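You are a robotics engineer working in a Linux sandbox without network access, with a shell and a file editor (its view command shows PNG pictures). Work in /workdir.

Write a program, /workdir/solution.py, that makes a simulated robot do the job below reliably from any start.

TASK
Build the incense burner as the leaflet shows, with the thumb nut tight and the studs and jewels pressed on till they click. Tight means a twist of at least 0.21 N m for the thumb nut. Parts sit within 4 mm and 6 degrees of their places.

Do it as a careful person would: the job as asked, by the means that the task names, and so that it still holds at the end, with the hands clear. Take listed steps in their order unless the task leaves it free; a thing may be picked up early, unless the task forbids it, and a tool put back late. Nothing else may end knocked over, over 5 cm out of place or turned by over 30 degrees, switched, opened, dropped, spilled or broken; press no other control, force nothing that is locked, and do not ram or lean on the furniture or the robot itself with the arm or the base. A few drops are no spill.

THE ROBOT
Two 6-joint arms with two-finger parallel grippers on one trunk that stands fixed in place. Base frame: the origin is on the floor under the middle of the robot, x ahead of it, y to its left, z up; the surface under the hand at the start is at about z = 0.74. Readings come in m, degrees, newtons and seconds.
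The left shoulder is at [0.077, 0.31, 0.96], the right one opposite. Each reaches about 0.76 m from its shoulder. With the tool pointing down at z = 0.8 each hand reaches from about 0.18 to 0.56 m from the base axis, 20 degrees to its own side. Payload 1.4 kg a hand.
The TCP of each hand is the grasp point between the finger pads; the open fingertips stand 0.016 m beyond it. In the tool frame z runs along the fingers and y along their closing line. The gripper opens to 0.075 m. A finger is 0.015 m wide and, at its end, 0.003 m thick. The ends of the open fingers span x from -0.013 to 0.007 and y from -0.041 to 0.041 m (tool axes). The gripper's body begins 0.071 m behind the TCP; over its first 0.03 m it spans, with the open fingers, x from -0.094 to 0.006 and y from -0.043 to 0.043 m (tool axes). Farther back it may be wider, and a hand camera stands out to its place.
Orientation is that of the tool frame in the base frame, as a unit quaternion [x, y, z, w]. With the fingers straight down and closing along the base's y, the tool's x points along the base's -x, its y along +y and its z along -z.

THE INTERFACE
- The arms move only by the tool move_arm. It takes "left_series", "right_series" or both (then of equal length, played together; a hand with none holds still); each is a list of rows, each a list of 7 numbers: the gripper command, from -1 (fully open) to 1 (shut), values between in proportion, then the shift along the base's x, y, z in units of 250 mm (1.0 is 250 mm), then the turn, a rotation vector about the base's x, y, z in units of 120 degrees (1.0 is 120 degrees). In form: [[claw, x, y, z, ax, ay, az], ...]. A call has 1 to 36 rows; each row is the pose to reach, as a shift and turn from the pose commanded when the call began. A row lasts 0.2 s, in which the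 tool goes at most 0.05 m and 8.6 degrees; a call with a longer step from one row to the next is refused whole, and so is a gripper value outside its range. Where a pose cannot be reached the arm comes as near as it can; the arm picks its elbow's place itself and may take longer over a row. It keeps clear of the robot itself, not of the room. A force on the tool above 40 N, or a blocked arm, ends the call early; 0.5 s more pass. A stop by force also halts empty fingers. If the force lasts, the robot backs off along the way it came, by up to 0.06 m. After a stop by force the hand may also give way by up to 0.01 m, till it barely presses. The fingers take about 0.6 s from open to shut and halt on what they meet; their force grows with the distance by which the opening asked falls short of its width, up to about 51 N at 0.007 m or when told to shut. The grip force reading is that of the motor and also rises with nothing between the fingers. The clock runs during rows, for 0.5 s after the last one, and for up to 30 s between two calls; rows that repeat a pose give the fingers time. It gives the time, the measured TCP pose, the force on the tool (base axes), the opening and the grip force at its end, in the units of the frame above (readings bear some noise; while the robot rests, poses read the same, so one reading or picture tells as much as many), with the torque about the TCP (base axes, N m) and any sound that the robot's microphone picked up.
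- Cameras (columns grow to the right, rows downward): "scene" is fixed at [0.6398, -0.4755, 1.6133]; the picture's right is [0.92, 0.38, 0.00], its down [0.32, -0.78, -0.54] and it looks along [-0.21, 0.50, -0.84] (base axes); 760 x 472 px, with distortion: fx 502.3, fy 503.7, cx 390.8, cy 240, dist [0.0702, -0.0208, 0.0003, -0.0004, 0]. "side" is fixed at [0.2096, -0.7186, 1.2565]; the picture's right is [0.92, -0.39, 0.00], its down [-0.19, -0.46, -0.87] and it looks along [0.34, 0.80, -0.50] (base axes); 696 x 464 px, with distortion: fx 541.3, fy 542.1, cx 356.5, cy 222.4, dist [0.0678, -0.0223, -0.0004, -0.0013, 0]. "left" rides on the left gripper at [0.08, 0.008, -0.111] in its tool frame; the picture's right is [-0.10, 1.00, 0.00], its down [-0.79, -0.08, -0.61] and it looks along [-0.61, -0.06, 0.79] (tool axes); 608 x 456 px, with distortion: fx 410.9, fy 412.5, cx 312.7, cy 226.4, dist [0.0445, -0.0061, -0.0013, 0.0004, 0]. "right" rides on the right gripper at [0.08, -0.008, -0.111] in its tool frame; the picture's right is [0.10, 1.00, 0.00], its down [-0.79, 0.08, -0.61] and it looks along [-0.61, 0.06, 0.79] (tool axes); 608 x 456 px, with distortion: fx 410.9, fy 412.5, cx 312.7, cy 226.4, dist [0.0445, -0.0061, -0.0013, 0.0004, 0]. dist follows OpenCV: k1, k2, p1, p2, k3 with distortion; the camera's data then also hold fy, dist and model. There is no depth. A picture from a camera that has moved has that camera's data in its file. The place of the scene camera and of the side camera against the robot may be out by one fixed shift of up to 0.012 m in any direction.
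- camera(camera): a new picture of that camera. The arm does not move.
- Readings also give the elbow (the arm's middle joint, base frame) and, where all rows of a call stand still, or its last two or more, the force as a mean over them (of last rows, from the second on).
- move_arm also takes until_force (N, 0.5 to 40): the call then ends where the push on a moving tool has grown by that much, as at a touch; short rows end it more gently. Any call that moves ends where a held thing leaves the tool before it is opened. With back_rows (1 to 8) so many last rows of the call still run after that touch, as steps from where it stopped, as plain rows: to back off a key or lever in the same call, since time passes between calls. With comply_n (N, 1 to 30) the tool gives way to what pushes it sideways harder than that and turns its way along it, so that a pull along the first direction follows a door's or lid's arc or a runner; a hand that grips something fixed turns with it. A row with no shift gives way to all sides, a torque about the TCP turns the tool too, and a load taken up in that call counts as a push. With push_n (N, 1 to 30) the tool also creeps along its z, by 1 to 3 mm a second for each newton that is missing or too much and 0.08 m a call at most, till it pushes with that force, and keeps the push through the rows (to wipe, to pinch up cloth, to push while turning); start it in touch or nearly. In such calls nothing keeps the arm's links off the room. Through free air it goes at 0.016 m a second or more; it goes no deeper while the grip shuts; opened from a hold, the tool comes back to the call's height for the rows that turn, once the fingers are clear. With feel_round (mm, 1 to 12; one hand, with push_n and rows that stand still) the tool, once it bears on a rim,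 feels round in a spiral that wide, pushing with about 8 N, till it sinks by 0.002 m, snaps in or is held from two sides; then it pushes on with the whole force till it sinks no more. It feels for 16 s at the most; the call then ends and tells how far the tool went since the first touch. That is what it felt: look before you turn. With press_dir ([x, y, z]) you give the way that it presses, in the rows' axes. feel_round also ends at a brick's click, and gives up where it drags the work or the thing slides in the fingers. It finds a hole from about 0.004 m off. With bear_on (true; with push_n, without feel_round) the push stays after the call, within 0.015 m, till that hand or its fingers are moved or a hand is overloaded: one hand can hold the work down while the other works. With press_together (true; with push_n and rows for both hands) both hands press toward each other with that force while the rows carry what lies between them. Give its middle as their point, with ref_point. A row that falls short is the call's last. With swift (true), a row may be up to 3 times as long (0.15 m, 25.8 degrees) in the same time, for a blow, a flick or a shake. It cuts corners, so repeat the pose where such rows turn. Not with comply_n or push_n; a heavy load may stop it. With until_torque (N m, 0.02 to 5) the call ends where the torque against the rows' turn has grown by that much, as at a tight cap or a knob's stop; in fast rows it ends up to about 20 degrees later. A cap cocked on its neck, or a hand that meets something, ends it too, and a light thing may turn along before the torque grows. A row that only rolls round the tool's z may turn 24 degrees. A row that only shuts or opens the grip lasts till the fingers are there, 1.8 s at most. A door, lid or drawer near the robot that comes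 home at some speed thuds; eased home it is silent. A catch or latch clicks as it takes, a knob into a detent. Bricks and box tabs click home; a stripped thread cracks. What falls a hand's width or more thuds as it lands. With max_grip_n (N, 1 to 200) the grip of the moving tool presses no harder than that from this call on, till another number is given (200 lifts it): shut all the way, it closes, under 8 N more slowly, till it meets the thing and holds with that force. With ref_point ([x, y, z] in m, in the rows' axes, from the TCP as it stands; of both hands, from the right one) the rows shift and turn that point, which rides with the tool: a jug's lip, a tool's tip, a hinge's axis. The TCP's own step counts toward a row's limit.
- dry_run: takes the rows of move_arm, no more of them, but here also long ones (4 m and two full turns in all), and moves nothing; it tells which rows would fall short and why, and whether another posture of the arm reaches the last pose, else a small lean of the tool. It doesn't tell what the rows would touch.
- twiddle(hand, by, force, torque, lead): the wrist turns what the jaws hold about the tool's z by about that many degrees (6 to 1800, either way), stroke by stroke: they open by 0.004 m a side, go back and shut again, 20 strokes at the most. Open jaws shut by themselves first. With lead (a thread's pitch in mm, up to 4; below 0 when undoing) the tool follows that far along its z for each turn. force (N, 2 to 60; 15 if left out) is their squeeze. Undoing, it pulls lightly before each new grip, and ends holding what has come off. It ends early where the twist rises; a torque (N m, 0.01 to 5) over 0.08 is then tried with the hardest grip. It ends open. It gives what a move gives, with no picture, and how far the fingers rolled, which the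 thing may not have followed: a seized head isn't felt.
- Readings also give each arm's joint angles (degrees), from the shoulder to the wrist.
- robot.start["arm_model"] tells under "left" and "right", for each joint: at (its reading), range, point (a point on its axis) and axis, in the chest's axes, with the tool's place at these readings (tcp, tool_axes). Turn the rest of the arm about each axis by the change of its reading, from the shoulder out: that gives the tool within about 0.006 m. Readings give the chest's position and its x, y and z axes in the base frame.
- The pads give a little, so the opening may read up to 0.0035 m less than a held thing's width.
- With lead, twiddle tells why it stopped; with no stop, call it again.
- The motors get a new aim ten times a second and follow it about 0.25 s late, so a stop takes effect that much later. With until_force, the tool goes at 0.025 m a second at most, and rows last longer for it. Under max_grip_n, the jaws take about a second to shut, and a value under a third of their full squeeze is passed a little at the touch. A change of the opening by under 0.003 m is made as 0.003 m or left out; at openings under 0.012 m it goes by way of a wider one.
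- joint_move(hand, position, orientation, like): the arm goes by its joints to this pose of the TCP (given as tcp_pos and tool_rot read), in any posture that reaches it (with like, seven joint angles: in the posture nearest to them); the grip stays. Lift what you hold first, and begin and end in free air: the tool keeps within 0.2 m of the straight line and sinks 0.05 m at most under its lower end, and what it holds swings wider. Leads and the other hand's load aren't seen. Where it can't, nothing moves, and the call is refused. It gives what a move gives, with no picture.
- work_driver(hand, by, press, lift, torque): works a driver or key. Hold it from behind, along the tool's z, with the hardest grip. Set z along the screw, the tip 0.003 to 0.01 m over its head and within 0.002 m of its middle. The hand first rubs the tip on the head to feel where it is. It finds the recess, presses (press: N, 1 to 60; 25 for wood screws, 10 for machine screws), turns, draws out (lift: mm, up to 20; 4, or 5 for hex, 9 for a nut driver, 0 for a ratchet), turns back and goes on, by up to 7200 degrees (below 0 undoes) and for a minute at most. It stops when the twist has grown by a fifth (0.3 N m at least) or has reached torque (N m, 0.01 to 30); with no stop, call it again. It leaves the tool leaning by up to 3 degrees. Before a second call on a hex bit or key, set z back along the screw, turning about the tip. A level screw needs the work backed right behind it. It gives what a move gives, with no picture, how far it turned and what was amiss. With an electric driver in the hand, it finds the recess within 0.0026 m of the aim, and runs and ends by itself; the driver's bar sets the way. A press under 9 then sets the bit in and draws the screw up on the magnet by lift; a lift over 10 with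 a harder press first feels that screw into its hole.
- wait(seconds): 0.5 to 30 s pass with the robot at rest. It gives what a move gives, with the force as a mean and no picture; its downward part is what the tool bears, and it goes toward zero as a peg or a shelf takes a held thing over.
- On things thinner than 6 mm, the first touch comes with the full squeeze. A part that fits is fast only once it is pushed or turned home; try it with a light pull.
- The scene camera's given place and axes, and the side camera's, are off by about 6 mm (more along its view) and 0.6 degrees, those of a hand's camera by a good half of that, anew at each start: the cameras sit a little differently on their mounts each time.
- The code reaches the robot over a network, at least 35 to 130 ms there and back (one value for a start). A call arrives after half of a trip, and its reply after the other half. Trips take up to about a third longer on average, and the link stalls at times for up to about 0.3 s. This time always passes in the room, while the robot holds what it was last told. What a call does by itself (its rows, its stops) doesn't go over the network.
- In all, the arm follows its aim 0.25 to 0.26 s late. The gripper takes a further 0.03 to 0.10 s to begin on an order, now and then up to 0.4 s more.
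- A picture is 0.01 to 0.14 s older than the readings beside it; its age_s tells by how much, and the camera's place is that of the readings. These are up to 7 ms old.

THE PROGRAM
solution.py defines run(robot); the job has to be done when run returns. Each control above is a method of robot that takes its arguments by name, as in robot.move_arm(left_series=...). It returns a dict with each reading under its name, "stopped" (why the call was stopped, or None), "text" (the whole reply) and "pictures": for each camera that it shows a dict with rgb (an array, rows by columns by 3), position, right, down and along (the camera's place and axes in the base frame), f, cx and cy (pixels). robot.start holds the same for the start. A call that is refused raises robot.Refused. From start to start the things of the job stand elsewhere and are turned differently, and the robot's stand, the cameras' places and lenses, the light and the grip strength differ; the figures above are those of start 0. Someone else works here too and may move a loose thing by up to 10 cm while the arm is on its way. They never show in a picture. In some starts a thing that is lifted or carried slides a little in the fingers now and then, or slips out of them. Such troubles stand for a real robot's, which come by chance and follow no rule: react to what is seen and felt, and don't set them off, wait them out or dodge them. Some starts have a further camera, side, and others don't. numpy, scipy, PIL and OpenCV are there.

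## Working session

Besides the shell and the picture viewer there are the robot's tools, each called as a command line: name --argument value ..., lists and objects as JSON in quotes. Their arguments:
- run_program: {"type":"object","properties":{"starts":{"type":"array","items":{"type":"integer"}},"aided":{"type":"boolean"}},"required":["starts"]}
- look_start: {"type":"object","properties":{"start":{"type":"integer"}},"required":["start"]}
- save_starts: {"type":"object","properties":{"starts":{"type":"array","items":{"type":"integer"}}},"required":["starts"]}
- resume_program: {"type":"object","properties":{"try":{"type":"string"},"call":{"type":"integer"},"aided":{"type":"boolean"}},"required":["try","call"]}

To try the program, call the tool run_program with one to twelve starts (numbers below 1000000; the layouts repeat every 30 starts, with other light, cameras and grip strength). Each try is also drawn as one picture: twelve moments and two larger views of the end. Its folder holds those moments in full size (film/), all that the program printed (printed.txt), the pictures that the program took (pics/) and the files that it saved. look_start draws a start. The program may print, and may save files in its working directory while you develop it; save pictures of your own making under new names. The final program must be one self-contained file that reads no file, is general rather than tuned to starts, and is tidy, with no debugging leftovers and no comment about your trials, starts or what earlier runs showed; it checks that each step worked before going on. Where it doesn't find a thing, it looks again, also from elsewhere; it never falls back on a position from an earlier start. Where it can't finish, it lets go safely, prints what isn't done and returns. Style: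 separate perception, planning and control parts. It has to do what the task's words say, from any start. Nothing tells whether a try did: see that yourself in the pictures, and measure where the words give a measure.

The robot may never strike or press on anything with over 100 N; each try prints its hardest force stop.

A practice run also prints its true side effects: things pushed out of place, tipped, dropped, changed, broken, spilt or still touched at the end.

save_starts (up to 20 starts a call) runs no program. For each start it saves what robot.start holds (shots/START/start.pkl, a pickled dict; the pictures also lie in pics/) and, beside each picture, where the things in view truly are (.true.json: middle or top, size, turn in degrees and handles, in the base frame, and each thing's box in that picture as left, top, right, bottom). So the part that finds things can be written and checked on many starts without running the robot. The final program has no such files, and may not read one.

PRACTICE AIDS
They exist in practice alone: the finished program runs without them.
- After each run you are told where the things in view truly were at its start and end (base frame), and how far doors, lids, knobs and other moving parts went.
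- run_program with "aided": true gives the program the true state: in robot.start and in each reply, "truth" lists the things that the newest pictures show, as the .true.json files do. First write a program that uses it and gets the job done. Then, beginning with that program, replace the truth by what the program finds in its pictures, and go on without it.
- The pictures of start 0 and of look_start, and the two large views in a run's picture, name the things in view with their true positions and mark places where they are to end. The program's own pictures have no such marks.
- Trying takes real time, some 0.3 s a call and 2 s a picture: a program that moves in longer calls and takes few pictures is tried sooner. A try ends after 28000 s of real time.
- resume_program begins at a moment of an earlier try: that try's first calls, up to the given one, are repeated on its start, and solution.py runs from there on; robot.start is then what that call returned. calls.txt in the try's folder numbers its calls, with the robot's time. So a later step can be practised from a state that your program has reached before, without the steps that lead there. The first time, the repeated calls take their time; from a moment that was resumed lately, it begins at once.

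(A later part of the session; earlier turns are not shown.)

```bash
cd /workdir && cat src/f_*.py src/g_*.py
```

```text
# =============================================================================
# Perception: finding parts on the table
# =============================================================================

WORK_AREA = np.array([[0.14, -0.64], [0.84, 0.78]])

# Where each material lies in (log red/green, log blue/green), counted from the table's colour.
MATERIAL_CHROMA = {
    TABLE: [(-0.2, 0.06), (0.03, 0.03), (0.02, -0.05), (-0.2, -0.15)],
    BRASS: [(0.12, -0.36), (0.22, -1.6), (1.0, -1.6), (0.52, -0.62), (0.3, -0.42)],
    WOOD: [(0.36, -0.1), (0.58, -0.12), (0.8, -0.5), (0.68, -0.48), (0.5, -0.24)],
    CREAM: [(0.24, -0.16), (0.33, -0.16), (0.5, -0.48), (0.38, -0.46), (0.2, -0.27)],
    RED: [(0.75, 0.1), (2.4, 0.4), (2.4, -0.6), (0.95, -0.45)],
    GREY: [(0.14, 0.03), (0.3, 0.03), (0.3, -0.07), (0.14, -0.05)],
}

# How a part may lie: the angle of its axis from the vertical; the later ones only after a fall.
USUAL_TILTS = {'stud': (145, 90)}
FALLEN_TILTS = {'stud': (63,), 'jewel': (90, 128, 180), 'band': (90,), 'bead': (45, 90), 'neck': (45, 180),
                'capital': (40, 139, 180), 'nut': (40, 90, 180), 'body': (96.3, 180), 'liner': (62, 180),
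                'grate': (127, 180), 'lid': (58, 119)}


def _likeness_table():
    layers = []
    for corners in MATERIAL_CHROMA.values():
        outside = np.ones((300, 300), np.uint8)
        cv2.fillPoly(outside, [np.round((np.array(corners) + [0.5, 2.0]) * 100).astype(np.int32)], 0)
        layers.append(np.exp(-0.5 * (cv2.distanceTransform(outside, cv2.DIST_L2, 5) / 4.5) ** 2))
    return np.stack(layers, -1)


LIKENESS = _likeness_table()


def resting(shape, tilt, yaw):
    """The pose of a part that lies on the table with its middle over the origin."""
    pose = turn_z(yaw) @ turn_y(tilt)
    middle = apply(pose, shape.centre)
    return moved(pose, [-middle[0], -middle[1], TABLE_Z - apply(pose, np.concatenate(shape.hulls))[:, 2].min()])


def lying_spread(shape, pose, shift_mm, turn_deg):
    """Covariance of a part that lies on the table; the spin of an upright round part does not count."""
    spins = shape.period or abs(pose[2, 2]) < 0.98
    return np.diag(spread([shift_mm, shift_mm, 0.2], [0.15, 0.15, turn_deg if spins else 0.1]) ** 2)


class TableView:
    """What a picture shows of the table top, in terms of materials."""

    DIRECTIONS = np.array([[math.cos(a), math.sin(a)] for a in np.arange(12) * math.pi / 6])

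    def __init__(self, picture, camera, blocked):
        self.picture, self.camera = picture, camera
        self.pixels = np.stack(np.meshgrid(np.arange(picture.width), np.arange(picture.height)), -1)
        self.rays = cv2.resize(picture.rays(self.pixels[::4, ::4] + 1.5), (picture.width, picture.height))
        ground = self.ground(self.rays)
        self.open = picture.shows(apply(inverse(camera), ground)) & ~blocked
        self.within = ((ground[..., :2] > WORK_AREA[0]) & (ground[..., :2] < WORK_AREA[1])).all(-1)
        logs = np.log(picture.rgb + 6)
        chroma = logs[..., ::2] - logs[..., 1:2]
        sample = chroma[self.open & self.within & (chroma[..., 0] < -0.07) & (np.abs(chroma[..., 1]) < 0.2)][::7]
        table = np.zeros(2)
        if len(sample) > 100:
            table = np.median(sample[sample[:, 0] < np.percentile(sample[:, 0], 15) + 0.08], 0)
        cells = np.clip((chroma - table + [0.505, 2.005]) * 100, 0, 299).astype(int)
        self.likeness = LIKENESS[cells[..., 1], cells[..., 0]]
        glare = 0.8 * (picture.rgb[..., 0] > 240)
        for material in (BRASS, CREAM, GREY):
            self.likeness[..., material] = np.maximum(self.likeness[..., material], glare)
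        red, brass = self.likeness[..., RED], self.likeness[..., BRASS]
        self.gem = np.maximum(red, brass * cv2.dilate(red, np.ones((15, 15), np.uint8)))

    def ground(self, rays, level=TABLE_Z):
        sight = rays @ self.camera[:3, :3].T
        return self.camera[:3, 3] + sight * (level - self.camera[2, 3]) / np.minimum(sight[..., 2:], -0.02)

    def to_pixels(self, points):
        return self.picture.project(apply(inverse(self.camera), points))

    def material(self, shape, tilt):
        return self.gem if shape.name == 'jewel' and tilt < 45 else self.likeness[..., shape.solids[0].colour]

    def colour_scores(self, material, clouds):
        """For each placed cloud: is it filled with the material, and is there bare table round it?"""
        pixels = self.to_pixels(clouds)
        hull = np.take_along_axis(pixels, (pixels @ self.DIRECTIONS.T).argmax(1)[..., None], 1)
        middle = (hull.max(1, keepdims=True) + hull.min(1, keepdims=True)) / 2
        border = np.concatenate([hull, (hull + np.roll(hull, 1, 1)) / 2], 1) - middle
        rings = ((material, np.concatenate([0.82 * border, 0.55 * border], 1)),
                 (self.likeness[..., TABLE], 1.12 * border + 2.5 * unit(border)))
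        score = 1.0
        for image, offsets in rings:
            valid = self.picture.lookup(self.open, middle + offsets)
            total = (self.picture.lookup(image, middle + offsets) * valid).sum(1)
            score = score * total / np.maximum(valid.sum(1), 0.65 * valid.shape[1])
        return score

    def colour_score(self, shape, pose):
        material = self.material(shape, angle_between(pose[:3, 2], UP))
        return float(self.colour_scores(material, apply(pose, shape.bulk)[None])[0])

    def places(self, shape, rest, rays):
        """The shifts that bring a resting part's bulk onto each ray."""
        cloud = apply(rest, shape.bulk)
        middle = (cloud.min(0) + cloud.max(0)) / 2
        return self.ground(rays, middle[2]) - middle

    def proposals(self, shape, tilt, wanted):
        """Pairs of a resting pose and a ray on which the colours suggest a part of this shape."""
        material = self.material(shape, tilt)
        seeds = self.pixels[self.open & self.within & (cv2.blur(material, (9, 9)) > 0.15)]
        rays = self.picture.lookup(self.rays, seeds)
        cells = np.round(self.ground(rays)[:, :2] / (min(shape.radius, 0.05) / 5)) @ [1, 4096]
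        rays = rays[np.unique(cells, return_index=True)[1]]
        span = shape.period if tilt in (0, 180) else 360
        yaws = np.arange(0, span or 1, 90 if shape.size < 0.02 else 15)
        found = []
        for yaw in yaws if len(rays) else ():
            rest = resting(shape, tilt, yaw)
            places = self.places(shape, rest, rays)
            scores = self.colour_scores(material, places[:, None] + apply(rest, shape.bulk))
            found += [(scores[i], rest, rays[i], places[i]) for i in np.flatnonzero(scores > 0.3)]
        kept = []
        for entry in sorted(found, key=lambda e: -e[0]):
            if len(kept) < wanted and all(norm(entry[3] - other[3]) > shape.radius for other in kept):
                kept.append(entry)
        return [entry[1:3] for entry in kept]

    def bare(self, points):
        """Which points lie where the picture shows nothing but table."""
        local = apply(inverse(self.camera), points)
        clear = self.open & (self.likeness[..., TABLE] > 0.6)
        return self.picture.shows(local) & self.picture.lookup(clear, self.picture.project(local))

    def cover(self, shape, pose):
        """Takes a part that has been recognised out of the search."""
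        mask = np.zeros(self.open.shape, np.uint8)
        for hull in shape.hulls:
            cv2.fillConvexPoly(mask, cv2.convexHull(self.to_pixels(apply(pose, hull)).astype(np.int32)), 1)
        self.open &= cv2.dilate(mask, np.ones((5, 5), np.uint8)) == 0


# =============================================================================
# Perception: where everything is, as one Kalman filter over a tree of frames
# =============================================================================


class Frame:
    """Something with an uncertain pose in its parent's frame; the room has no frame of its own."""

    def __init__(self, parent, local):
        self.parent, self.local = parent, local

    @property
    def pose(self):
        return self.local if self.parent is None else self.parent.pose @ self.local

    def sensitivity(self):
        return np.eye(6)

    def correct(self, change):
        self.local = twisted(self.local, change)

    def rides_on(self, frame):
        return self is frame or (self.parent is not None and self.parent.rides_on(frame))


class Thing(Frame):
    def __init__(self, shape, pose):
        super().__init__(None, pose)
        self.shape, self.name = shape, shape.name
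        self.evidence = self.closest_look = 0.0

    @property
    def middle(self):
        return apply(self.pose, self.shape.centre)


class Hand(Frame):
    """The true tool frame: the joints' readings plus unknown offsets and the sag under gravity."""

    def __init__(self, side):
        super().__init__(Frame(None, shift(*arm_base(side))), np.eye(4))
        self.side, self.gap = side, FULL_GAP
        self.joints, self.offsets = np.zeros(6), np.zeros(6)

    def bend(self, joints):
        return self.offsets + JOINT_SAG * gravity_torques(self.side, joints)

    def read(self, joints):
        self.joints, self.true_joints = joints, joints + self.bend(joints)
        self.local = moved(tool_pose(self.side, self.true_joints), -arm_base(self.side))

    def sensitivity(self):
        return arm_jacobian(self.side, self.true_joints)

    def correct(self, change):
        self.offsets = self.offsets + np.degrees(change)
        self.read(self.joints)

    @property
    def stand(self):
        """Carries the arm's model to where the arm truly stands."""
        return self.parent.local @ shift(*-arm_base(self.side))

    def pose_at(self, joints):
        return self.stand @ tool_pose(self.side, joints + self.bend(joints))

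    def joints_for(self, pose, margin=0.0):
        """The readings at which the tool truly has this pose, or None if it is out of reach."""
        joints = solve_joints(self.side, inverse(self.stand) @ pose, -10)
        if joints is None or joint_margin(joints - self.offsets) < margin:
            return None
        return joints - self.bend(joints - self.offsets)

    def balls(self, joints=None, gap=None):
        tool, points, _ = arm_chain(self.side, self.true_joints + (0 if joints is None else joints - self.joints))
        hand = carried(tool, hand_balls(self.gap if gap is None else gap))
        return carried(self.stand, np.concatenate([hand, link_balls(points)]))


class Belief:
    def __init__(self):
        self.frames, self.covariance = [], np.zeros((0, 0))

    def _slot(self, frame):
        first = 6 * self.frames.index(frame)
        return slice(first, first + 6)

    def add(self, frame, covariance):
        self.frames.append(frame)
        self.covariance = np.pad(self.covariance, (0, 6))
        self.loosen(frame, covariance)
        return frame

    def remove(self, frame):
        slot = self._slot(frame)
        self.covariance = np.delete(np.delete(self.covariance, slot, 0), slot, 1)
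        self.frames.remove(frame)

    def loosen(self, frame, covariance):
        self.covariance[self._slot(frame), self._slot(frame)] += covariance

    def reset(self, frame, parent, local, covariance):
        self.remove(frame)
        frame.parent, frame.local = parent, local
        self.add(frame, covariance)

    def _jacobian(self, frame, point):
        """How the twist of a frame, taken about a point in the room's axes, depends on the state."""
        jacobian = np.zeros((6, len(self.covariance)))
        while frame is not None:
            axes = np.eye(3) if frame.parent is None else frame.parent.pose[:3, :3]
            jacobian[:, self._slot(frame)] = lever(point - frame.pose[:3, 3]) @ twist_axes(axes) @ frame.sensitivity()
            frame = frame.parent
        return jacobian

    def _relative(self, frame, base):
        pose, base_pose = frame.pose, np.eye(4) if base is None else base.pose
        jacobian = self._jacobian(frame, pose[:3, 3]) - self._jacobian(base, pose[:3, 3])
        return inverse(base_pose) @ pose, twist_axes(base_pose[:3, :3].T) @ jacobian

    def expect(self, frame, base):
        """The pose of one frame in another, with its covariance."""
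        pose, jacobian = self._relative(frame, base)
        return pose, jacobian @ self.covariance @ jacobian.T

    def observe(self, frame, base, pose, information, pull=0.0):
        """Takes in a measurement of one frame's pose in another."""
        applied = np.zeros(len(self.covariance))
        for _ in range(3):
            expected, jacobian = self._relative(frame, base)
            shared = self.covariance @ jacobian.T
            gain = shared @ np.linalg.inv(np.eye(6) + information @ jacobian @ shared)
            change = gain @ (information @ (twist_between(expected, pose) + jacobian @ applied) + pull)
            for each, step in zip(self.frames, (change - applied).reshape(-1, 6)):
                each.correct(step)
            applied = change
        self.covariance -= gain @ information @ shared.T
        self.covariance = (self.covariance + self.covariance.T) / 2

    def attach(self, frame, parent):
        """Lets a frame ride on another one from now on, where it is."""
        local, jacobian = self._relative(frame, parent)
        slot = self._slot(frame)
        self.covariance[slot] = jacobian @ self.covariance
        self.covariance[:, slot] = self.covariance @ jacobian.T
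        frame.parent, frame.local = parent, local
```

```bash
cd /workdir && cat src/h_*.py src/i_*.py
```

```text
def behind_balls(eye, points, balls):
    """Which points are hidden from the eye by any of the balls."""
    sight, centres = points - eye, balls[:, :3] - eye
    length = np.linalg.norm(sight, axis=1, keepdims=True)
    along = (sight / length) @ centres.T
    return (((centres ** 2).sum(1) - along ** 2 < balls[:, 3] ** 2) & (along > 0) & (along < length)).any(1)


class World:
    """The arms, the cameras, the things and the table, as far as the pictures have shown them."""

    CELL = 0.01
    MODEL_ERROR = np.diag(spread(0.25, 0.15) ** 2)
    JOINT_PLAY = np.diag(np.radians([0.05, 0.03, 0.03, 0.08, 0.15, 0.15]) ** 2)
    JOINT_DRIFT = np.eye(6) * math.radians(0.12) ** 2
    LEAST_MERIT = 0.45

    def __init__(self):
        self.belief = Belief()
        self.hands = {side: Hand(side) for side in SIDES}
        for hand in self.hands.values():
            self.belief.add(hand.parent, np.diag(spread([8, 8, 3.5], 0.6) ** 2))
            self.belief.add(hand, np.diag(np.radians([0.3, 0.5, 0.5, 2.9, 1.7, 2.5]) ** 2))
        self.cameras, self.candidates, self.things = {}, [], []
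        self.foot, self.fallen = None, set()
        axes = [np.arange(low, high, self.CELL) for low, high in WORK_AREA.T]
        self.cells = np.stack(np.meshgrid(*axes, [TABLE_Z], indexing='ij'), -1)[:, :, 0]
        self.seen_bare = np.zeros(self.cells.shape[:2], int)

    def read_arm(self, side, joints, gap):
        hand = self.hands[side]
        travel = np.abs(joints - hand.joints).max()
        hand.gap = gap
        hand.read(joints)
        self.belief.loosen(hand, min(1.0, travel / 0.3) * self.JOINT_PLAY + min(1.0, travel / 40) * self.JOINT_DRIFT)
        self.belief.loosen(hand.parent, min(1.0, travel / 40) * np.diag(spread(0.6, 0) ** 2))

    def touched(self, side):
        """Allows for what a touch on the work does to the arm's joints and to the foot."""
        self.belief.loosen(self.hands[side], 6 * self.JOINT_PLAY + self.JOINT_DRIFT)
        self.belief.loosen(self.foot, np.diag(spread([0.7, 0.7, 0], [0, 0, 0.7]) ** 2))

    def add_camera(self, picture, mount=None):
        if mount is None:
            frame, sigmas = Frame(None, picture.nominal), spread(8, 0.6)
        else:
            frame, sigmas = Frame(self.hands[picture.name], mount), spread(0.15, 0.03)
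        self.cameras[picture.name] = self.belief.add(frame, np.diag(sigmas ** 2))

    def named(self, name):
        return [thing for thing in self.things if thing.name == name]

    def is_loose(self, thing):
        return thing.parent is None and thing is not self.foot

    def riders(self, frame):
        return [thing for thing in self.things if thing.rides_on(frame)]

    def missing(self):
        return [name for name, count in COUNTS.items() if len(self.named(name)) < count]

    def _other_arms(self, picture):
        return np.concatenate([hand.balls() for side, hand in self.hands.items() if side != picture.name])

    def _outline_source(self, picture, shape, others):
        """A function from a pose in the camera's frame to those edges of the shape that are in sight."""
        camera, balls = self.cameras[picture.name].pose, self._other_arms(picture) + [0, 0, 0, 1.2 * MM]
        eye = camera[:3, 3]

        def outline_at(pose):
            model = shape.outline(inverse(pose)[:3, 3])
            points = apply(camera @ pose, model[0])
            seen = picture.shows(apply(pose, model[0])) & ~behind_balls(eye, points, balls)
            lifted = points + unit(eye - points) * 1.5 * MM
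            for other in others:
                near = seen & behind_balls(eye, eye + 2 * (points - eye), np.append(other.middle, other.shape.size)[None])
                if near.any():
                    to_other = inverse(other.pose)
                    seen[near] = ~other.shape.hides(apply(to_other, eye), apply(to_other, lifted[near]))
            return [column[seen] for column in model]
        return outline_at

    def fit(self, picture, thing):
        """Fits a thing's outline near its expected pose."""
        expected, covariance = self.belief.expect(thing, self.cameras[picture.name])
        if picture.shows(apply(expected, thing.shape.cloud)).sum() < 4:
            return None
        others = [other for other in self.things if other is not thing]
        return fit_outline(picture, self._outline_source(picture, thing.shape, others), expected,
                           covariance + self.MODEL_ERROR)

    def accept(self, picture, thing, fit):
        soften = np.linalg.inv(np.eye(6) + fit.information @ self.MODEL_ERROR / 4)
        pose = thing.shape.alike(fit.pose, inverse(self.cameras[picture.name].pose) @ thing.pose)
        self.belief.observe(thing, self.cameras[picture.name], pose, soften @ fit.information, soften @ fit.pull)

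    def _upset(self, thing):
        """How a thing might have been displaced by chance: slid in the fingers, or pushed on its support."""
        if isinstance(thing.parent, Hand):
            return self.slack(thing, spread([3, 0.3, 3], [2, 8, 2]))
        return lying_spread(thing.shape, thing.pose, 5, 6) if thing.parent is None else None

    def track(self, picture, thing):
        """Updates a thing from a picture; tells whether it was seen about where it should be."""
        fit, upset = self.fit(picture, thing), self._upset(thing)
        merit = fit.merit if fit else 0.0
        if merit < 0.7 and upset is not None:
            self.belief.loosen(thing, upset)
            wider = self.fit(picture, thing)
            if wider and wider.merit > max(merit, self.LEAST_MERIT - 0.05) + 0.09:
                fit, merit = wider, wider.merit
            else:
                self.belief.loosen(thing, -upset)
        if merit > self.LEAST_MERIT:
            self.accept(picture, thing, fit)
        return merit > self.LEAST_MERIT

    def rests_at(self, thing, base, plane):
        """Takes in that a thing's origin lies in the xy plane of a pose on another thing."""
        self.belief.observe(thing, base, plane, np.pad(np.outer(plane[:3, 2], plane[:3, 2]), (0, 3)) / (0.2 * MM) ** 2)

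    def table_view(self, picture):
        camera = self.cameras[picture.name].pose
        blocked = np.zeros((picture.height, picture.width), np.uint8)
        for *centre, radius in carried(inverse(camera), self._other_arms(picture)):
            if centre[2] > 0.6 * norm(centre):
                pixel = picture.project(np.array(centre))
                cv2.circle(blocked, (int(pixel[0]), int(pixel[1])), int(picture.focal[0] * radius / centre[2] + 3), 1, -1)
        return TableView(picture, camera, blocked > 0)

    def _examine(self, picture, view, shape, rest, ray):
        """Fits a proposal's outline; gives its score and the fit."""
        camera = self.cameras[picture.name]
        loosely_turned = shape.size < 0.02 and abs(rest[2, 2]) < 0.98
        best = 0.0, None
        for turn in (0, 90, 180, 270) if loosely_turned else (0,):
            turned = turn_z(turn) @ rest
            trial = Thing(shape, moved(turned, view.places(shape, turned, ray)))
            self.belief.add(trial, lying_spread(shape, turned, 100, 22 if loosely_turned else 7))
            pose, covariance = self.belief.expect(trial, camera)
            self.belief.remove(trial)
            information = np.linalg.inv(covariance + self.MODEL_ERROR)
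            information[:3, :3] += (np.eye(3) - np.outer(ray, ray)) / (shape.radius / 9 + 1 * MM) ** 2
            others = [other for other in self.things if norm(other.middle - trial.middle) > 0.8 * other.shape.size + 0.01]
            fit = fit_outline(picture, self._outline_source(picture, shape, others), pose, np.linalg.inv(information), 2)
            if fit is not None:
                score = fit.merit * math.sqrt(view.colour_score(shape, view.camera @ fit.pose))
                best = max(best, (score, fit), key=lambda entry: entry[0])
        return best

    def _enter(self, picture, shape, score, fit):
        """Books a recognised part, as a known one if one lies there."""
        camera = self.cameras[picture.name]
        pose, look = camera.pose @ fit.pose, picture.focal[0] * shape.radius / norm(fit.pose[:3, 3])
        for thing in self.candidates:
            if thing.shape is shape and self.is_loose(thing):
                expected, covariance = self.belief.expect(thing, camera)
                away = twist_between(expected, shape.alike(fit.pose, expected))
                if norm(away[:3]) < 3 * math.sqrt(np.trace(covariance[:3, :3])) + shape.radius + 5 * MM:
                    break
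        else:
            thing = self.belief.add(Thing(shape, pose), lying_spread(shape, pose, 50, 20))
            self.candidates.append(thing)
            away, covariance = np.zeros(6), 0
        agrees = away @ np.linalg.solve(covariance + np.diag(spread(1.5, 2) ** 2), away) < 25
        if not thing.evidence or (not agrees and look > 0.7 * thing.closest_look):
            self.lay(thing, pose, 50, 20)
            agrees = True
        if agrees:
            self.accept(picture, thing, fit)
        thing.evidence += score ** 3 * min(look, 25)
        thing.closest_look = max(thing.closest_look, look)

    def lay(self, thing, pose, shift_mm, turn_deg):
        """Takes a thing to lie on the table, in the resting pose that is nearest to `pose`."""
        shape, tilt = thing.shape, angle_between(pose[:3, 2], UP)
        tilt = min(USUAL_TILTS.get(shape.name, (0,)) + FALLEN_TILTS.get(shape.name, ()), key=lambda t: abs(t - tilt))
        rest = resting(shape, tilt, heading(pose[:3, 0] if tilt in (0, 180) else pose[:3, 2]))
        rest = shape.alike(moved(rest, apply(pose, shape.centre) * [1, 1, 0]), pose)
        self.belief.reset(thing, None, rest, lying_spread(shape, rest, shift_mm, turn_deg))

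    def seize(self, thing, hand, tool):
        """Takes a thing to be held: the pads centre it and square it up. `tool` is the grasp in its frame."""
        self.belief.attach(thing, hand)
        pad = shift(*PAD)
        squared = np.array([0, 1, 0, 1, 0, 1])
        error = twist_between(pad, thing.local @ tool @ pad) * squared
        pose = pad @ inverse(twisted(pad, error)) @ thing.local
        self.belief.loosen(thing, self.slack(thing, spread([0.4, 5, 0.4], [6, 1.2, 6])))
        to_pad = lever(PAD - thing.local[:3, 3])
        self.belief.observe(thing, hand, pose, to_pad.T @ np.diag(squared / spread(0.2, 1) ** 2) @ to_pad)

    @staticmethod
    def slack(thing, sigmas):
        """Covariance of a held thing that may shift and turn about the pads."""
        from_pad = lever(thing.local[:3, 3] - PAD)
        return from_pad @ np.diag(sigmas ** 2) @ from_pad.T

    def _choose_things(self):
        """Keeps the best-attested candidates that neither overlap nor exceed the kit's counts."""
        self.things = []
        for thing in sorted(self.candidates, key=lambda t: (self.is_loose(t), -t.evidence)):
            overlaps = self.is_loose(thing) and any(
                other.parent is None and norm((other.middle - thing.middle)[:2])
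                < 0.7 * (min(other.shape.high[:2]) + min(thing.shape.high[:2])) for other in self.things)
            if not overlaps and len(self.named(thing.name)) < COUNTS[thing.name]:
                self.things.append(thing)

    def forget(self, thing):
        self.candidates.remove(thing)
        self.belief.remove(thing)
        self._choose_things()

    def drop_vanished(self, view):
        """Forgets loose things in whose place the picture shows bare table."""
        for thing in list(filter(self.is_loose, self.candidates)):
            _, covariance = self.belief.expect(thing, self.cameras[view.picture.name])
            certain = np.trace(covariance[:3, :3]) < (0.7 * thing.shape.radius) ** 2
            if certain and view.bare((apply(thing.pose, thing.shape.cloud) * 3 + thing.middle) / 4).mean() > 0.9:
                self.forget(thing)

    def detect(self, picture):
        """Finds the parts that lie on the table; a kind that has fallen may lie any way up."""
        view, camera = self.table_view(picture), self.cameras[picture.name]
        unexplained = view.open.copy()
        for thing in self.things:
            if not self.is_loose(thing) and apply(inverse(view.camera), thing.middle)[2] > thing.shape.size:
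                view.cover(thing.shape, thing.pose)
        proposals = [(shape, rest, ray) for name, shape in SHAPES.items()
                     for tilt in USUAL_TILTS.get(name, (0,)) + (FALLEN_TILTS.get(name, ()) if name in self.fallen else ())
                     for rest, ray in view.proposals(shape, tilt, COUNTS[name] + 2)
                     if sum(not self.is_loose(t) for t in self.named(name)) < COUNTS[name]]
        while proposals:
            poses = [moved(rest, view.places(shape, rest, ray)) for shape, rest, ray in proposals]
            colours = np.array([view.colour_score(p[0], pose) for p, pose in zip(proposals, poses)])
            first = np.argmax((colours > 0.35) * (colours + 4 * np.array([p[0].radius for p in proposals])))
            if colours[first] <= 0.35:
                break
            shape, _, ray = proposals[first]
            cone = 0.7 * shape.radius / norm(poses[first][:3, 3] - view.camera[:3, 3])
            rivals = [i for i, p in enumerate(proposals) if norm(p[2] - ray) < cone and colours[i] > 0.72 * colours[first]]
            (score, fit), shape = max(((self._examine(picture, view, *proposals[i]), proposals[i][0]) for i in rivals),
                                      key=lambda entry: entry[0][0])
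            proposals = [p for i, p in enumerate(proposals) if i not in rivals and colours[i] > 0.2]
            if score > 0.45:
                view.cover(shape, view.camera @ fit.pose)
                self._enter(picture, shape, score, fit)
                self._choose_things()
                view.camera = camera.pose
        view.open = unexplained
        self.drop_vanished(view)

    def find_foot(self, picture):
        """Looks all over a picture for the foot, which may bear parts by now; tells whether it was found."""
        foot, view, last = self.foot, self.table_view(picture), self.foot.pose
        found = []
        for rest, ray in view.proposals(foot.shape, 0, 3):
            self.lay(foot, foot.shape.alike(moved(rest, view.places(foot.shape, rest, ray)), last), 12, 7)
            found.append((self.fit(picture, foot), foot.pose))
        found = [(fit, pose) for fit, pose in found if fit is not None and fit.merit > self.LEAST_MERIT]
        fit, pose = max(found, key=lambda entry: entry[0].merit, default=(None, last))
        self.lay(foot, pose, 12, 7)
        if fit is not None:
            self.accept(picture, foot, fit)
        return fit is not None

    def map_table(self, picture):
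        self.seen_bare += self.table_view(picture).bare(self.cells)


# =============================================================================
# Planning: clearance and routes
# =============================================================================

PARKED = np.array([0.0, -15, 117.5, 77.5, 0, 0])
ARM_GUARD = 38 * MM  # the robot keeps its arms this far apart, all but the fingers


class Room:
    """The table's edges, the walls beside it and the leaflet on it, from where bare table was seen."""

    LEAFLET_WIDTH, LEAFLET_TOP, LEAFLET_LEAN = 0.40, 1.03, math.radians(28)
    PLATFORM_FRONT, PLATFORM_MIDDLE, PLATFORM_HALF = 0.15, 0.835, 0.03

    def __init__(self, world):
        bare = cv2.morphologyEx((world.seen_bare > 0).astype(np.uint8), cv2.MORPH_OPEN, np.ones((3, 3), np.uint8))
        xs, ys = world.cells[:, 0, 0], world.cells[0, :, 1]
        self.near = xs[np.argmax(bare.sum(1) > 25)]
        columns = np.flatnonzero(bare.sum(0) > 6)
        self.right, self.left = (ys[columns[0]], ys[columns[-1]]) if len(columns) else (-0.35, 0.45)
        far = np.maximum((bare * xs[:, None]).max(0), 0.64)
        width = round(self.LEAFLET_WIDTH / world.CELL)
        starts = [i for i in range(len(ys) - width) if self.right <= ys[i] <= self.left - self.LEAFLET_WIDTH]
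        fronts = np.array([np.percentile(far[i:i + width], 90) for i in starts] or [0.64])
        self.front = fronts.min()
        blocked = ys[starts][fronts < self.front + 0.015] if starts else np.array([-1.0, 1.0])
        self.leaflet = blocked.min(), blocked.max() + self.LEAFLET_WIDTH

    def holds(self, x, y, radius):
        """Whether something that wide has room on the table there."""
        return self.near + radius < x < self.front - radius and self.right + radius < y < self.left - radius

    def distance(self, points):
        x, y, z = points.T
        sides = np.minimum(y - min(self.right - 0.05, -0.40), max(self.left + 0.02, 0.46) - y)
        leaflet = np.maximum.reduce([
            (self.front - x) * math.cos(self.LEAFLET_LEAN) + (z - TABLE_Z) * math.sin(self.LEAFLET_LEAN),
            self.leaflet[0] - y, y - self.leaflet[1], z - self.LEAFLET_TOP])
        platform = np.maximum(x - self.PLATFORM_FRONT, np.abs(z - self.PLATFORM_MIDDLE) - self.PLATFORM_HALF)
        base = arm_base('left')
        shoulders = np.maximum(np.hypot(x - base[0], np.abs(y) - base[1]) - 0.06, z - base[2] - 0.06)
        return np.minimum.reduce([sides, leaflet, platform, shoulders])


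def ball_gaps(balls, others):
    """For each ball, its distance to the nearest of the others."""
    a, b = balls[:, :3], others[:, :3]
    squares = (a * a).sum(1)[:, None] + (b * b).sum(1) - 2 * a @ b.T
    return (np.sqrt(np.maximum(squares, 0)) - others[:, 3]).min(1) - balls[:, 3]


def cloud_balls(shape, pose):
    return np.column_stack([apply(pose, shape.cloud), np.zeros(len(shape.cloud))])


class Obstacles:
    """What one arm has to keep clear of, with the other arm where it is or at the joints given."""

    def __init__(self, world, room, side, but=(), other_joints=None):
        self.hand, self.room = world.hands[side], room
        self.other_arm = world.hands[OTHER[side]].balls(other_joints) + [0, 0, 0, ARM_GUARD]
        self.things = [(inverse(thing.pose), thing.shape, thing.middle) for thing in world.things
                       if thing not in but and not thing.rides_on(self.hand)]
        self.load = np.concatenate([np.zeros((0, 4))] + [
            cloud_balls(thing.shape, inverse(self.hand.pose) @ thing.pose) for thing in world.riders(self.hand)])

    def gaps(self, balls):
        """Each ball's distance to the nearest obstacle other than the table top."""
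        centres, radii = balls[:, :3], balls[:, 3]
        distance = self.room.distance(centres)
        for to_local, shape, middle in self.things:
            near = ((centres - middle) ** 2).sum(1) < (shape.size + radii + 0.03) ** 2
            if near.any():
                distance[near] = np.minimum(distance[near], shape.distance(apply(to_local, centres[near])))
        return np.minimum(distance - radii, ball_gaps(balls, self.other_arm))

    def clearance(self, joints):
        balls = np.concatenate([self.hand.balls(joints), carried(self.hand.pose_at(joints), self.load)])
        return min(self.gaps(balls).min(), (balls[:, 2] - balls[:, 3]).min() - TABLE_Z)


def joint_distance(a, b):
    """Roughly how far the hand's parts move between two postures."""
    return norm(np.radians(b - a) * [0.45, 0.45, 0.4, 0.24, 0.17, 0.13])


def plan_route(obstacles, goal, margin=0.022):
    """Postures to pass through on a clear way to the goal, or None."""
    hand = obstacles.hand
    start = hand.joints
    ends = [(joints, obstacles.clearance(joints) - 3 * MM) for joints in (start, goal)]

    def clear(joints):
        return obstacles.clearance(joints) > min(margin, *(gap + 0.2 * joint_distance(end, joints) for end, gap in ends))

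    def passable(route):
        return all(clear(a + (b - a) * u) for a, b in zip(route, route[1:])
                   for u in np.linspace(0, 1, int(joint_distance(a, b) / 0.018) + 3)[1:-1])

    def lifted(joints, height):
        pose = hand.pose_at(joints)
        inward = unit((arm_base(hand.side) - pose[:3, 3]) * [1, 1, 0])
        for back in (0, 0.3, 0.6, 1.0, 1.6):
            raised = hand.joints_for(moved(pose, (UP + inward * back) * height), 2)
            if raised is not None:
                return raised
        return joints

    def length(route):
        return sum(joint_distance(a, b) + 0.03 for a, b in zip(route, route[1:]))

    rises = [[[]] + [[lifted(end, height)] for height in (0.04, 0.09, 0.16, 0.25)] for end in (start, goal)]
    rises = [[via for via in vias if not via or clear(via[0])] for vias in rises]
    drawn_in = [[np.concatenate([end[:1], bent, [0, end[5]]]) for end in (start, goal)]
                for bent in ((15, 85, 55), (-5, 90, 70), (-15, 110, 70))]
    routes = [[start] + up + over + down + [goal] for up, down in itertools.product(*rises)
              for over in [[]] + drawn_in + [[(a + b) / 2] for a, b in drawn_in]]
    return next((route[1:] for route in sorted(routes, key=length) if passable(route)), None)
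```

```bash
cd /workdir && cat src/j_*.py src/k_*.py
```

```text
# =============================================================================
# Planning: grasps, seats, and ways to bring a part to its seat
# =============================================================================

HOVER = 35 * MM
STRAINED = 6.0  # the cost from which a move is better made another way
FINGER_CORNERS = FINGER_OUTLINE[[0, 1, 3]] * [1, 0, 1]


class Grasp:
    """A way to hold a part: the tool's pose in the part's frame, and the side from which the hand comes."""

    def __init__(self, tool, away, width, cost, seats, inside):
        self.tool, self.away, self.width, self.cost, self.seats, self.inside = tool, away, width, cost, seats, inside

    def opened(self, play):
        return min(self.width + (-play if self.inside else play), FULL_GAP)

    def spun(self, spin):
        return Grasp(spin @ self.tool, spin[:3, :3] @ self.away, self.width, self.cost, self.seats, self.inside)


def grasps(width, floor, tilts, place=np.eye(4), spins=(0,), cost=0.0, seats=True, inside=False):
    """Grasps on the z axis of `place`, fingertips at `floor`; `tilts` are the least, the best and the most."""
    found = []
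    for spin, tilt in itertools.product(spins, range(tilts[0], tilts[2] + 1, 5)):
        attitude = tool_attitude(spin, tilt) @ shift(*-PAD)
        tool = place @ shift(z=floor * MM - apply(attitude, FINGER_CORNERS)[:, 2].min()) @ attitude
        found.append(Grasp(tool, place[:3, 2], width * MM, cost + ((tilt - tilts[1]) / 25) ** 2, seats, inside))
    return found


GRASPS = {
    'foot': grasps(11.8, 122, (0, 15, 45)),
    'stud': grasps(14, 2.2, (-25, 15, 35)) + grasps(4.4, 2.5, (-40, 5, 90), turn_y(180), seats=False),
    'jewel': grasps(15.8, 1.8, (-25, 10, 50)),
    'band': grasps(37.6, 2, (-35, -5, 50)),
    'bead': grasps(47.6, 9, (-35, -5, 50)),
    'neck': grasps(55.4, 11, (-35, -5, 50)),
    'capital': grasps(47, 12.5, (-25, 0, 50)),
    'washer': grasps(25.8, 1.2, (-25, 0, 50)),
    'nut': grasps(28.4, 5.5, (0, 0, 0)) + grasps(28.4, 4, (5, 5, 50), seats=False),
    'body': grasps(7.7, -20, (5, 20, 55), at_mm(0, 38.5, 89.6) @ turn_x(-6.4), (0, 180)),
    'liner': (grasps(45, 17, (10, 20, 45), inside=True)
              + grasps(30.4, -6, (0, 20, 60), at_mm(-38, 0, 35.5), cost=1.0, seats=False)),
    'grate': grasps(12.6, 9, (5, 20, 50)),
    'lid': grasps(17.4, 34, (0, 15, 55), spins=range(0, 90, 15)),
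}


class Seat:
    """Where a part belongs on another thing or, with no base, on the table.

    The part is brought to `rise` above it, and meets its peg or hole at `gate` above it.
    """

    def __init__(self, name, base, local, rise, gate=0.0, spins=None):
        self.name, self.base, self.local, self.rise, self.gate = name, base, local, rise, gate
        self.spins = spins or spins_of(SHAPES[name])

    @property
    def pose(self):
        return self.local if self.base is None else self.base.pose @ self.local

    @property
    def away(self):
        return UP if self.base is None else self.pose[:3, 2]

    def error(self, thing):
        """How a thing is off the seat, as a twist in the seat's axes."""
        return twist_between(np.eye(4), thing.shape.alike(inverse(self.pose) @ thing.pose, np.eye(4)))


class Option:
    """A planned move with its cost; it is false where no move was found."""

    def __init__(self, cost=math.inf, **details):
        self.cost = cost
        self.__dict__.update(details)

    def __bool__(self):
        return bool(self.cost < math.inf)

    def then(self, cost, **details):
        return Option(**{**self.__dict__, **details, 'cost': self.cost + cost})


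def cheapest(options):
    return min(options, key=lambda option: option.cost, default=Option())


def cheapest_after(options, extra_cost):
    """The cheapest option once a further, dearly computed cost is added."""
    best = Option()
    for option in sorted(options, key=lambda o: o.cost):
        if option.cost >= best.cost:
            break
        best = cheapest([best, option.then(extra_cost(option))])
    return best


def pick_rise(thing):
    return 60 * MM if thing.name == 'foot' else HOVER


def spins_of(shape):
    return [turn_z(angle) for angle in range(0, 360, shape.period or 15)]


def along_pads(tool, direction):
    return unit(direction - tool[:3, 1] * (direction @ tool[:3, 1]))


def gap_cost(gap):
    return math.inf if gap < 1.5 * MM else (max(0.0, 7 - gap / MM) / 3) ** 2 + (max(0.0, 16 - gap / MM) / 16) ** 2


class Planner:
    def __init__(self, world, room):
        self.world, self.room = world, room
        self.random = np.random.default_rng(0)
        self.unrest = 0.0  # chance costs, so that what has failed is not done the same way again

    def obstacles(self, side, but=(), other_joints=PARKED):
        return Obstacles(self.world, self.room, side, but, other_joints)

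    def posture_cost(self, side, *tools):
        hand = self.world.hands[side]
        to_model, cost = inverse(hand.stand), 0.0
        for tool in tools:
            joints = solve_joints(side, to_model @ tool, -10)
            if joints is None:
                return math.inf
            joints = joints - hand.offsets
            margins = np.minimum(joints - JOINT_LOW, JOINT_HIGH - joints)
            if margins.min() < 3:
                return math.inf
            cost = max(cost, ((np.maximum([15, 15, 30, 18, 20, 20] - margins, 0) / 13) ** 2).sum()
                       + (joints[4] / 60) ** 2 + (joints[5] / 110) ** 2)
        return cost

    def crowding_cost(self, obstacles, tool, lift, gap):
        """What it costs that things are near the hand on its way along `lift`."""
        hand = obstacles.hand
        balls = hand.balls(hand.joints_for(tool), gap)
        balls[2 * len(FINGER_BALLS):, 3] += 6 * MM
        heights = np.linspace(5 * MM, norm(lift), 2 + int(norm(lift) / 0.025))
        swept = np.concatenate([balls + np.append(unit(lift) * height, 0) for height in heights])
        if (balls[:, 2] - balls[:, 3]).min() < TABLE_Z:
            return math.inf
        return gap_cost(obstacles.gaps(swept).min())

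    def station(self, obstacles, seat, grasp, play):
        """The best of a shape's like-looking spins for a hand to work at a seat."""
        options, pose, away = [], seat.pose, seat.away
        for spin in seat.spins:
            tool = pose @ spin @ grasp.tool
            lift = along_pads(tool, away) * seat.rise
            cost = self.posture_cost(obstacles.hand.side, tool, moved(tool, lift)) + (tool[:3, 1] @ away / 0.6) ** 2
            options.append(Option(cost + self.unrest * self.random.random(), spin=spin, tool=tool, lift=lift))
        return cheapest_after(options, lambda o: self.crowding_cost(obstacles, o.tool, o.lift, grasp.opened(play)))

    def picks(self, thing, pose=None):
        """All ways to take a thing from the table, where it is or where it might be put."""
        lying = Seat(thing.name, None, thing.pose if pose is None else pose, pick_rise(thing))
        found = []
        for side in SIDES:
            obstacles = self.obstacles(side, self.world.riders(thing))
            for grasp in GRASPS[thing.name]:
                station = self.station(obstacles, lying, grasp, 14 * MM)
                if station:
                    found.append(Option(station.cost + grasp.cost, thing=thing, side=side,
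                                        grasp=grasp.spun(station.spin), passes=False))
        return found

    def setting(self, thing, side, grasp, seat):
        if seat.base is not None and not grasp.seats:
            return Option()
        return self.station(self.obstacles(side, self.world.riders(thing)), seat, grasp, 8 * MM)

    def carry(self, picks, seat):
        """The best way for one hand to take a thing and set it on a seat."""
        return cheapest_after(picks, lambda p: self.setting(p.thing, p.side, p.grasp, seat).cost).then(0, seat=seat)

    def meeting(self, thing, side, held, seat, samples=2500):
        """Where one hand can pass a thing to the other, so that this one can set it on the seat."""
        taker, pairs = OTHER[side], []
        for grasp in GRASPS[thing.name]:
            cost = grasp.cost + self.setting(thing, taker, grasp, seat).cost
            for spun in map(grasp.spun, spins_of(thing.shape)) if cost < math.inf else ():
                relative = inverse(held.tool) @ spun.tool
                gap = ball_gaps(carried(relative, hand_balls(spun.width, ARM_GUARD)),
                                hand_balls(held.opened(3 * MM), ARM_GUARD)).min()
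                pairs.append(Option(cost + gap_cost(gap + 2 * MM) + 0.5 * relative[1, 1] ** 2, grasp=spun))
        least = cheapest(pairs).cost
        pairs = [pair for pair in pairs if pair.cost < least + 1.2]
        options, to_part = [], inverse(held.tool)
        low = [self.room.near + 0.06, -0.2, 0.80, 10, 20, -115]
        high = [0.52, 0.2, 1.05, 110, 100, 115]
        for x, y, z, inward, tilt, roll in self.random.uniform(low, high, (samples if pairs else 0, 6)):
            giving = shift(x, y, z) @ tool_attitude(-inward * SIDES[side], tilt) @ turn_z(roll)
            cost = self.posture_cost(side, giving, moved(giving, (giving @ to_part)[:3, :3] @ held.away * HOVER))
            for pair in self.random.choice(pairs, 4) if cost < 2.5 else ():
                pose = giving @ to_part
                taking, lift = pose @ pair.grasp.tool, pose[:3, :3] @ pair.grasp.away * HOVER
                options.append(pair.then(cost + self.posture_cost(taker, taking, moved(taking, lift)) + 7 * (z - 0.8),
                                         giving=giving, taking=taking, lift=lift))
        around = {each: self.obstacles(each, [thing]) for each in SIDES}

        def crowding(option):
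            stops = [(side, option.giving), (side, moved(option.giving, -option.lift)),
                     (taker, option.taking), (taker, moved(option.taking, option.lift))]
            gaps = [around[each].clearance(self.world.hands[each].joints_for(tool)) for each, tool in stops]
            return gap_cost(min(gaps) - 12 * MM)
        return cheapest_after(options, crowding)

    def pass_over(self, picks, seat):
        """The best way to take a thing with one hand and set it on a seat with the other."""
        firsts = [cheapest(p for p in picks if p.side == side and p.grasp.away[2] < 0) for side in SIDES]
        best = cheapest_after(firsts, lambda p: self.meeting(p.thing, p.side, p.grasp, seat, 600).cost)
        return best.then(0, seat=seat, passes=True)

    def free_spots(self, thing, sides, keep_clear=(), wanted=5):
        """Clear places on the table that are handy for these arms."""
        radius = thing.shape.radius
        spots = np.array([cell for cell in self.world.cells[::2, ::2].reshape(-1, 3)
                          if self.room.holds(cell[0], cell[1], radius + 0.02)])
        taken = np.concatenate([cloud_balls(t.shape, t.pose) for t in [*self.world.things, *keep_clear] if t is not thing])
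        gaps = ball_gaps(np.column_stack([spots * [1, 1, 0], np.full(len(spots), radius)]), taken * [1, 1, 0, 0])
        costs = (np.maximum(0.06 - gaps, 0) / 0.03) ** 2 + 1e3 * (gaps < 0.025)
        for side in sides:
            costs += ((np.linalg.norm((spots - arm_base(side))[:, :2], axis=1) - 0.36) / 0.1) ** 2
        costs += 2 * np.linalg.norm(spots - thing.middle, axis=1)
        chosen = []
        for index in np.argsort(costs)[:np.count_nonzero(costs < 1e3)]:
            if len(chosen) < wanted and all(norm(spots[index] - other) > 0.05 for other in chosen):
                chosen.append(spots[index])
        return [spot * [1, 1, 0] for spot in chosen]

    def table_seats(self, thing, spots):
        yaws = range(0, thing.shape.period or 1, 30)
        return [Seat(thing.name, None, moved(resting(thing.shape, USUAL_TILTS.get(thing.name, (0,))[0], yaw), spot), HOVER)
                for spot in spots for yaw in yaws]

    def straight(self, picks, seat):
        return self.carry(picks, seat) or self.pass_over(picks, seat)

    def relay(self, thing, picks, seat):
        """The best way to put a thing down where it can then be taken to its seat."""
        options = []
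        for sides in (['left'], ['right'], SIDES):
            for stop in self.table_seats(thing, self.free_spots(thing, sides, wanted=2)):
                options.append(self.straight(picks, stop))
        return cheapest_after(options, lambda o: self.straight(self.picks(thing, o.seat.pose), seat).cost)

    def reaches(self, seat):
        """Whether either hand could work at a seat without strain."""
        return any(grasp.cost + self.station(self.obstacles(side), seat, grasp, 8 * MM).cost < STRAINED
                   for side in SIDES for grasp in GRASPS[seat.name] if grasp.seats)

    def viewpoint(self, point, sides):
        """Where one of these hands has a near view of a point."""
        options = []
        for side, turn, tilt, distance in itertools.product(sides, (-50, -25, 0, 25, 50), (0, 15, 30, 45), (0.11, 0.18)):
            azimuth = heading(point - arm_base(side)) + turn
            tool = shift(*point) @ tool_attitude(azimuth, tilt) @ shift(0.46 * distance - 0.03, 0, -distance)
            cost = self.posture_cost(side, tool) + 10 * distance + (tilt / 40) ** 2 + self.unrest * self.random.random()
            options.append(Option(cost, side=side, tool=tool))
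        return cheapest_after(options, lambda o: gap_cost(
            self.obstacles(o.side).clearance(self.world.hands[o.side].joints_for(o.tool)) - 0.02))

    def site(self, foot):
        """Where the foot is handy for both arms, with the loose parts that lie in the way there."""
        others = [t for t in self.world.things if not t.rides_on(foot)]
        clouds = [apply(t.pose, t.shape.cloud) for t in others]
        half, nut = foot.shape.high[0], at_mm(0, 0, 180) @ GRASPS['nut'][0].tool
        options = []
        for x, y in self.world.cells[..., :2].reshape(-1, 2):
            reaches = {side: norm((arm_base(side) - [x, y, 0])[:2]) for side in SIDES}
            nearer = min(reaches, key=reaches.get)
            if reaches[nearer] < 0.44 and self.room.holds(x, y, half + 0.015):
                pose = shift(x, y, TABLE_Z)
                gaps = [np.abs(cloud[:, :2] - [x, y]).max(1).min() - half for cloud in clouds]
                in_the_way = [t for t, gap in zip(others, gaps) if gap < (0.02 if t.name in GRASPS else 0.012)]
                if all(t.name in GRASPS for t in in_the_way):
                    cost = 0.6 * self.posture_cost(nearer, pose @ turn_z(heading(pose[:3, 3] - arm_base(nearer))) @ nut)
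                    cost += (max(0.0, reaches[OTHER[nearer]] - 0.42) / 0.07) ** 2 + 0.5 * len(in_the_way)
                    cost += sum(max(0.0, 0.04 - gap) for gap in gaps if gap > 0.02) / 0.08 + 2 * max(0.0, -y)
                    options.append(Option(cost, pose=pose, in_the_way=in_the_way))
        return cheapest(options)


# =============================================================================
# Control: the arms
# =============================================================================


class Setback(Exception):
    """Something did not go as planned; the step can be tried again."""


def eased(count):
    u = np.arange(1, count + 1) / count
    return 0.3 * u + 0.7 * u * u * (3 - 2 * u)


class Arms:
    """Turns true poses into rows for the robot, and books its readings and pictures in the world."""

    ROW_SHIFT, ROW_TURN, ROWS = 0.045, math.radians(8), 18

    def __init__(self, robot, world):
        self.robot, self.world = robot, world
        self.read, self.clicks = {}, 0
        self._book(robot.start)
        self.aim = dict(self.read)
        self.gap_asked = {side: hand.gap for side, hand in world.hands.items()}

    def _book(self, reply):
        self.reply = reply
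        self.clicks += sum(line.startswith('heard') and ('snap' in line or 'click' in line)
                           for line in reply.get('text', '').splitlines())
        for side in SIDES:
            self.read[side] = pose_from_reading(reply[f'{side}_tcp_pos'], reply[f'{side}_tool_rot'])
            joints = solve_joints(side, self.read[side], -20)
            if joints is None:
                joints = joints_from_reading(side, reply[f'{side}_joint angles'])
            self.world.read_arm(side, joints, reply[f'{side}_finger_gap'])

    def _row_share(self, a, b):
        step = twist_between(a, b)
        return max(norm(step[:3]) / self.ROW_SHIFT, norm(step[3:]) / self.ROW_TURN)

    def _spaced(self, pose_at, least=1):
        """Poses along a path given over 0..1, near enough to each other for rows."""
        count = least
        while True:
            poses = [pose_at(u) for u in eased(count)]
            share = max(map(self._row_share, [pose_at(0.0)] + poses, poses))
            if share <= 1:
                return poses
            count = math.ceil(count * share)

    def _toward(self, side, aim, least=1):
        start = self.aim[side]
        twist = twist_between(start, aim)
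        return self._spaced(lambda u: twisted(start, u * twist), least)

    def send(self, side, aims, **options):
        claw = float(np.clip(1 - 2 * self.gap_asked[side] / FULL_GAP, -1, 1))
        for first in range(0, len(aims), self.ROWS):
            chunk = aims[first:first + self.ROWS]
            rows = [[claw] + (twist_between(self.aim[side], aim) / spread(250, 120)).tolist() for aim in chunk]
            try:
                self._book(self.robot.move_arm(**{f'{side}_series': rows}, **options))
            except self.robot.Refused as refusal:
                raise Setback(f'a move was refused ({refusal})') from refusal
            self.aim[side] = chunk[-1]
            if self.reply['stopped'] or 'out of reach' in self.reply['text']:
                self.aim[side] = self.read[side]
                raise Setback(f'the {side} arm was stopped ({self.reply["stopped"] or "out of reach"})')

    def glide(self, side, aim, rows=1, hold=1):
        aims = self._toward(side, aim, rows)
        self.send(side, aims + aims[-1:] * hold)

    def follow(self, side, route):
        """Goes through free air, by way of the postures of a route."""
        start = self.world.hands[side].joints
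        self.aim[side], aims = tool_pose(side, start), []
        for a, b in zip([start] + route, route):
            aims += self._spaced(lambda u: tool_pose(side, a + (b - a) * u), 2)
        self.send(side, aims + aims[-1:])

    def joints_for(self, side, pose):
        joints = self.world.hands[side].joints_for(pose, -2)
        if joints is None:
            raise Setback(f'a pose is out of the {side} arm\'s reach')
        return joints

    def aim_for(self, side, pose, gain=1.0):
        """The present aim, moved by what the tool is off a pose."""
        return twisted(self.aim[side], gain * twist_between(self.read[side], tool_pose(side, self.joints_for(side, pose))))

    def nudge(self, side, pose, gain=1.0):
        aim = self.aim_for(side, pose, gain)
        self.glide(side, aim, 1 + int(norm(aim[:3, 3] - self.aim[side][:3, 3]) / 0.012))

    def settle(self, side, pose, axis, sideways, lengthways, tries=8):
        """Nudges until the tool rests near enough to a pose, across and along an axis, or is blocked."""
        needed = self.aim_for(side, pose)
        for attempt in range(tries):
            error = twist_between(self.world.hands[side].pose, pose)
            along = error[:3] @ axis
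            if abs(along) < lengthways and norm(error[:3] - along * axis) < sideways and norm(error[3:]) < 0.02:
                break
            if attempt and norm(self.aim[side][:3, 3] - needed[:3, 3]) > 12 * MM:
                break
            self.nudge(side, pose, 0.75 if attempt else 1.0)

    def turn(self, side, axis, angle, **options):
        """Turns the tool about the z axis of a pose, as far as the arm allows, with the push that it has."""
        hand, postures = self.world.hands[side], []
        for each in np.linspace(0, angle, 2 + int(abs(angle) / 7)):
            joints = hand.joints_for(axis @ turn_z(each) @ inverse(axis) @ hand.pose, 3)
            if joints is None and postures:
                break
            postures.append(hand.joints if joints is None else joints)
        lead = twist_between(tool_pose(side, postures[0]), self.aim[side])
        self.send(side, [twisted(tool_pose(side, joints), lead) for joints in postures[1:] + postures[-1:]], **options)

    def leaning(self, side, aim, force, point):
        """The aim with which the tool, kept where `aim` would bring it, bears on a point with a force."""
        joints = solve_joints(side, aim, -20)
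        if joints is None:
            raise Setback(f'the {side} arm cannot press there')
        wrench = np.concatenate([force, np.cross(point - self.world.hands[side].pose[:3, 3], force)])
        torques = arm_jacobian(side, joints).T @ wrench
        return tool_pose(side, joints + np.degrees(torques / JOINT_STIFFNESS) + JOINT_SAG * torques)

    def set_gap(self, side, gap, **options):
        self.gap_asked[side] = gap
        self.send(side, [self.aim[side]] * 2, **options)

    def picture(self, name, data=None):
        picture = Picture(name, data or self.robot.camera(camera=name)['pictures'][name])
        if name in SIDES:
            known = self.world.cameras.get(name)
            mount = known.local if known else inverse(self.read[name]) @ picture.nominal
            picture.mask_fingers(mount, self.world.hands[name].gap)
        return picture
```

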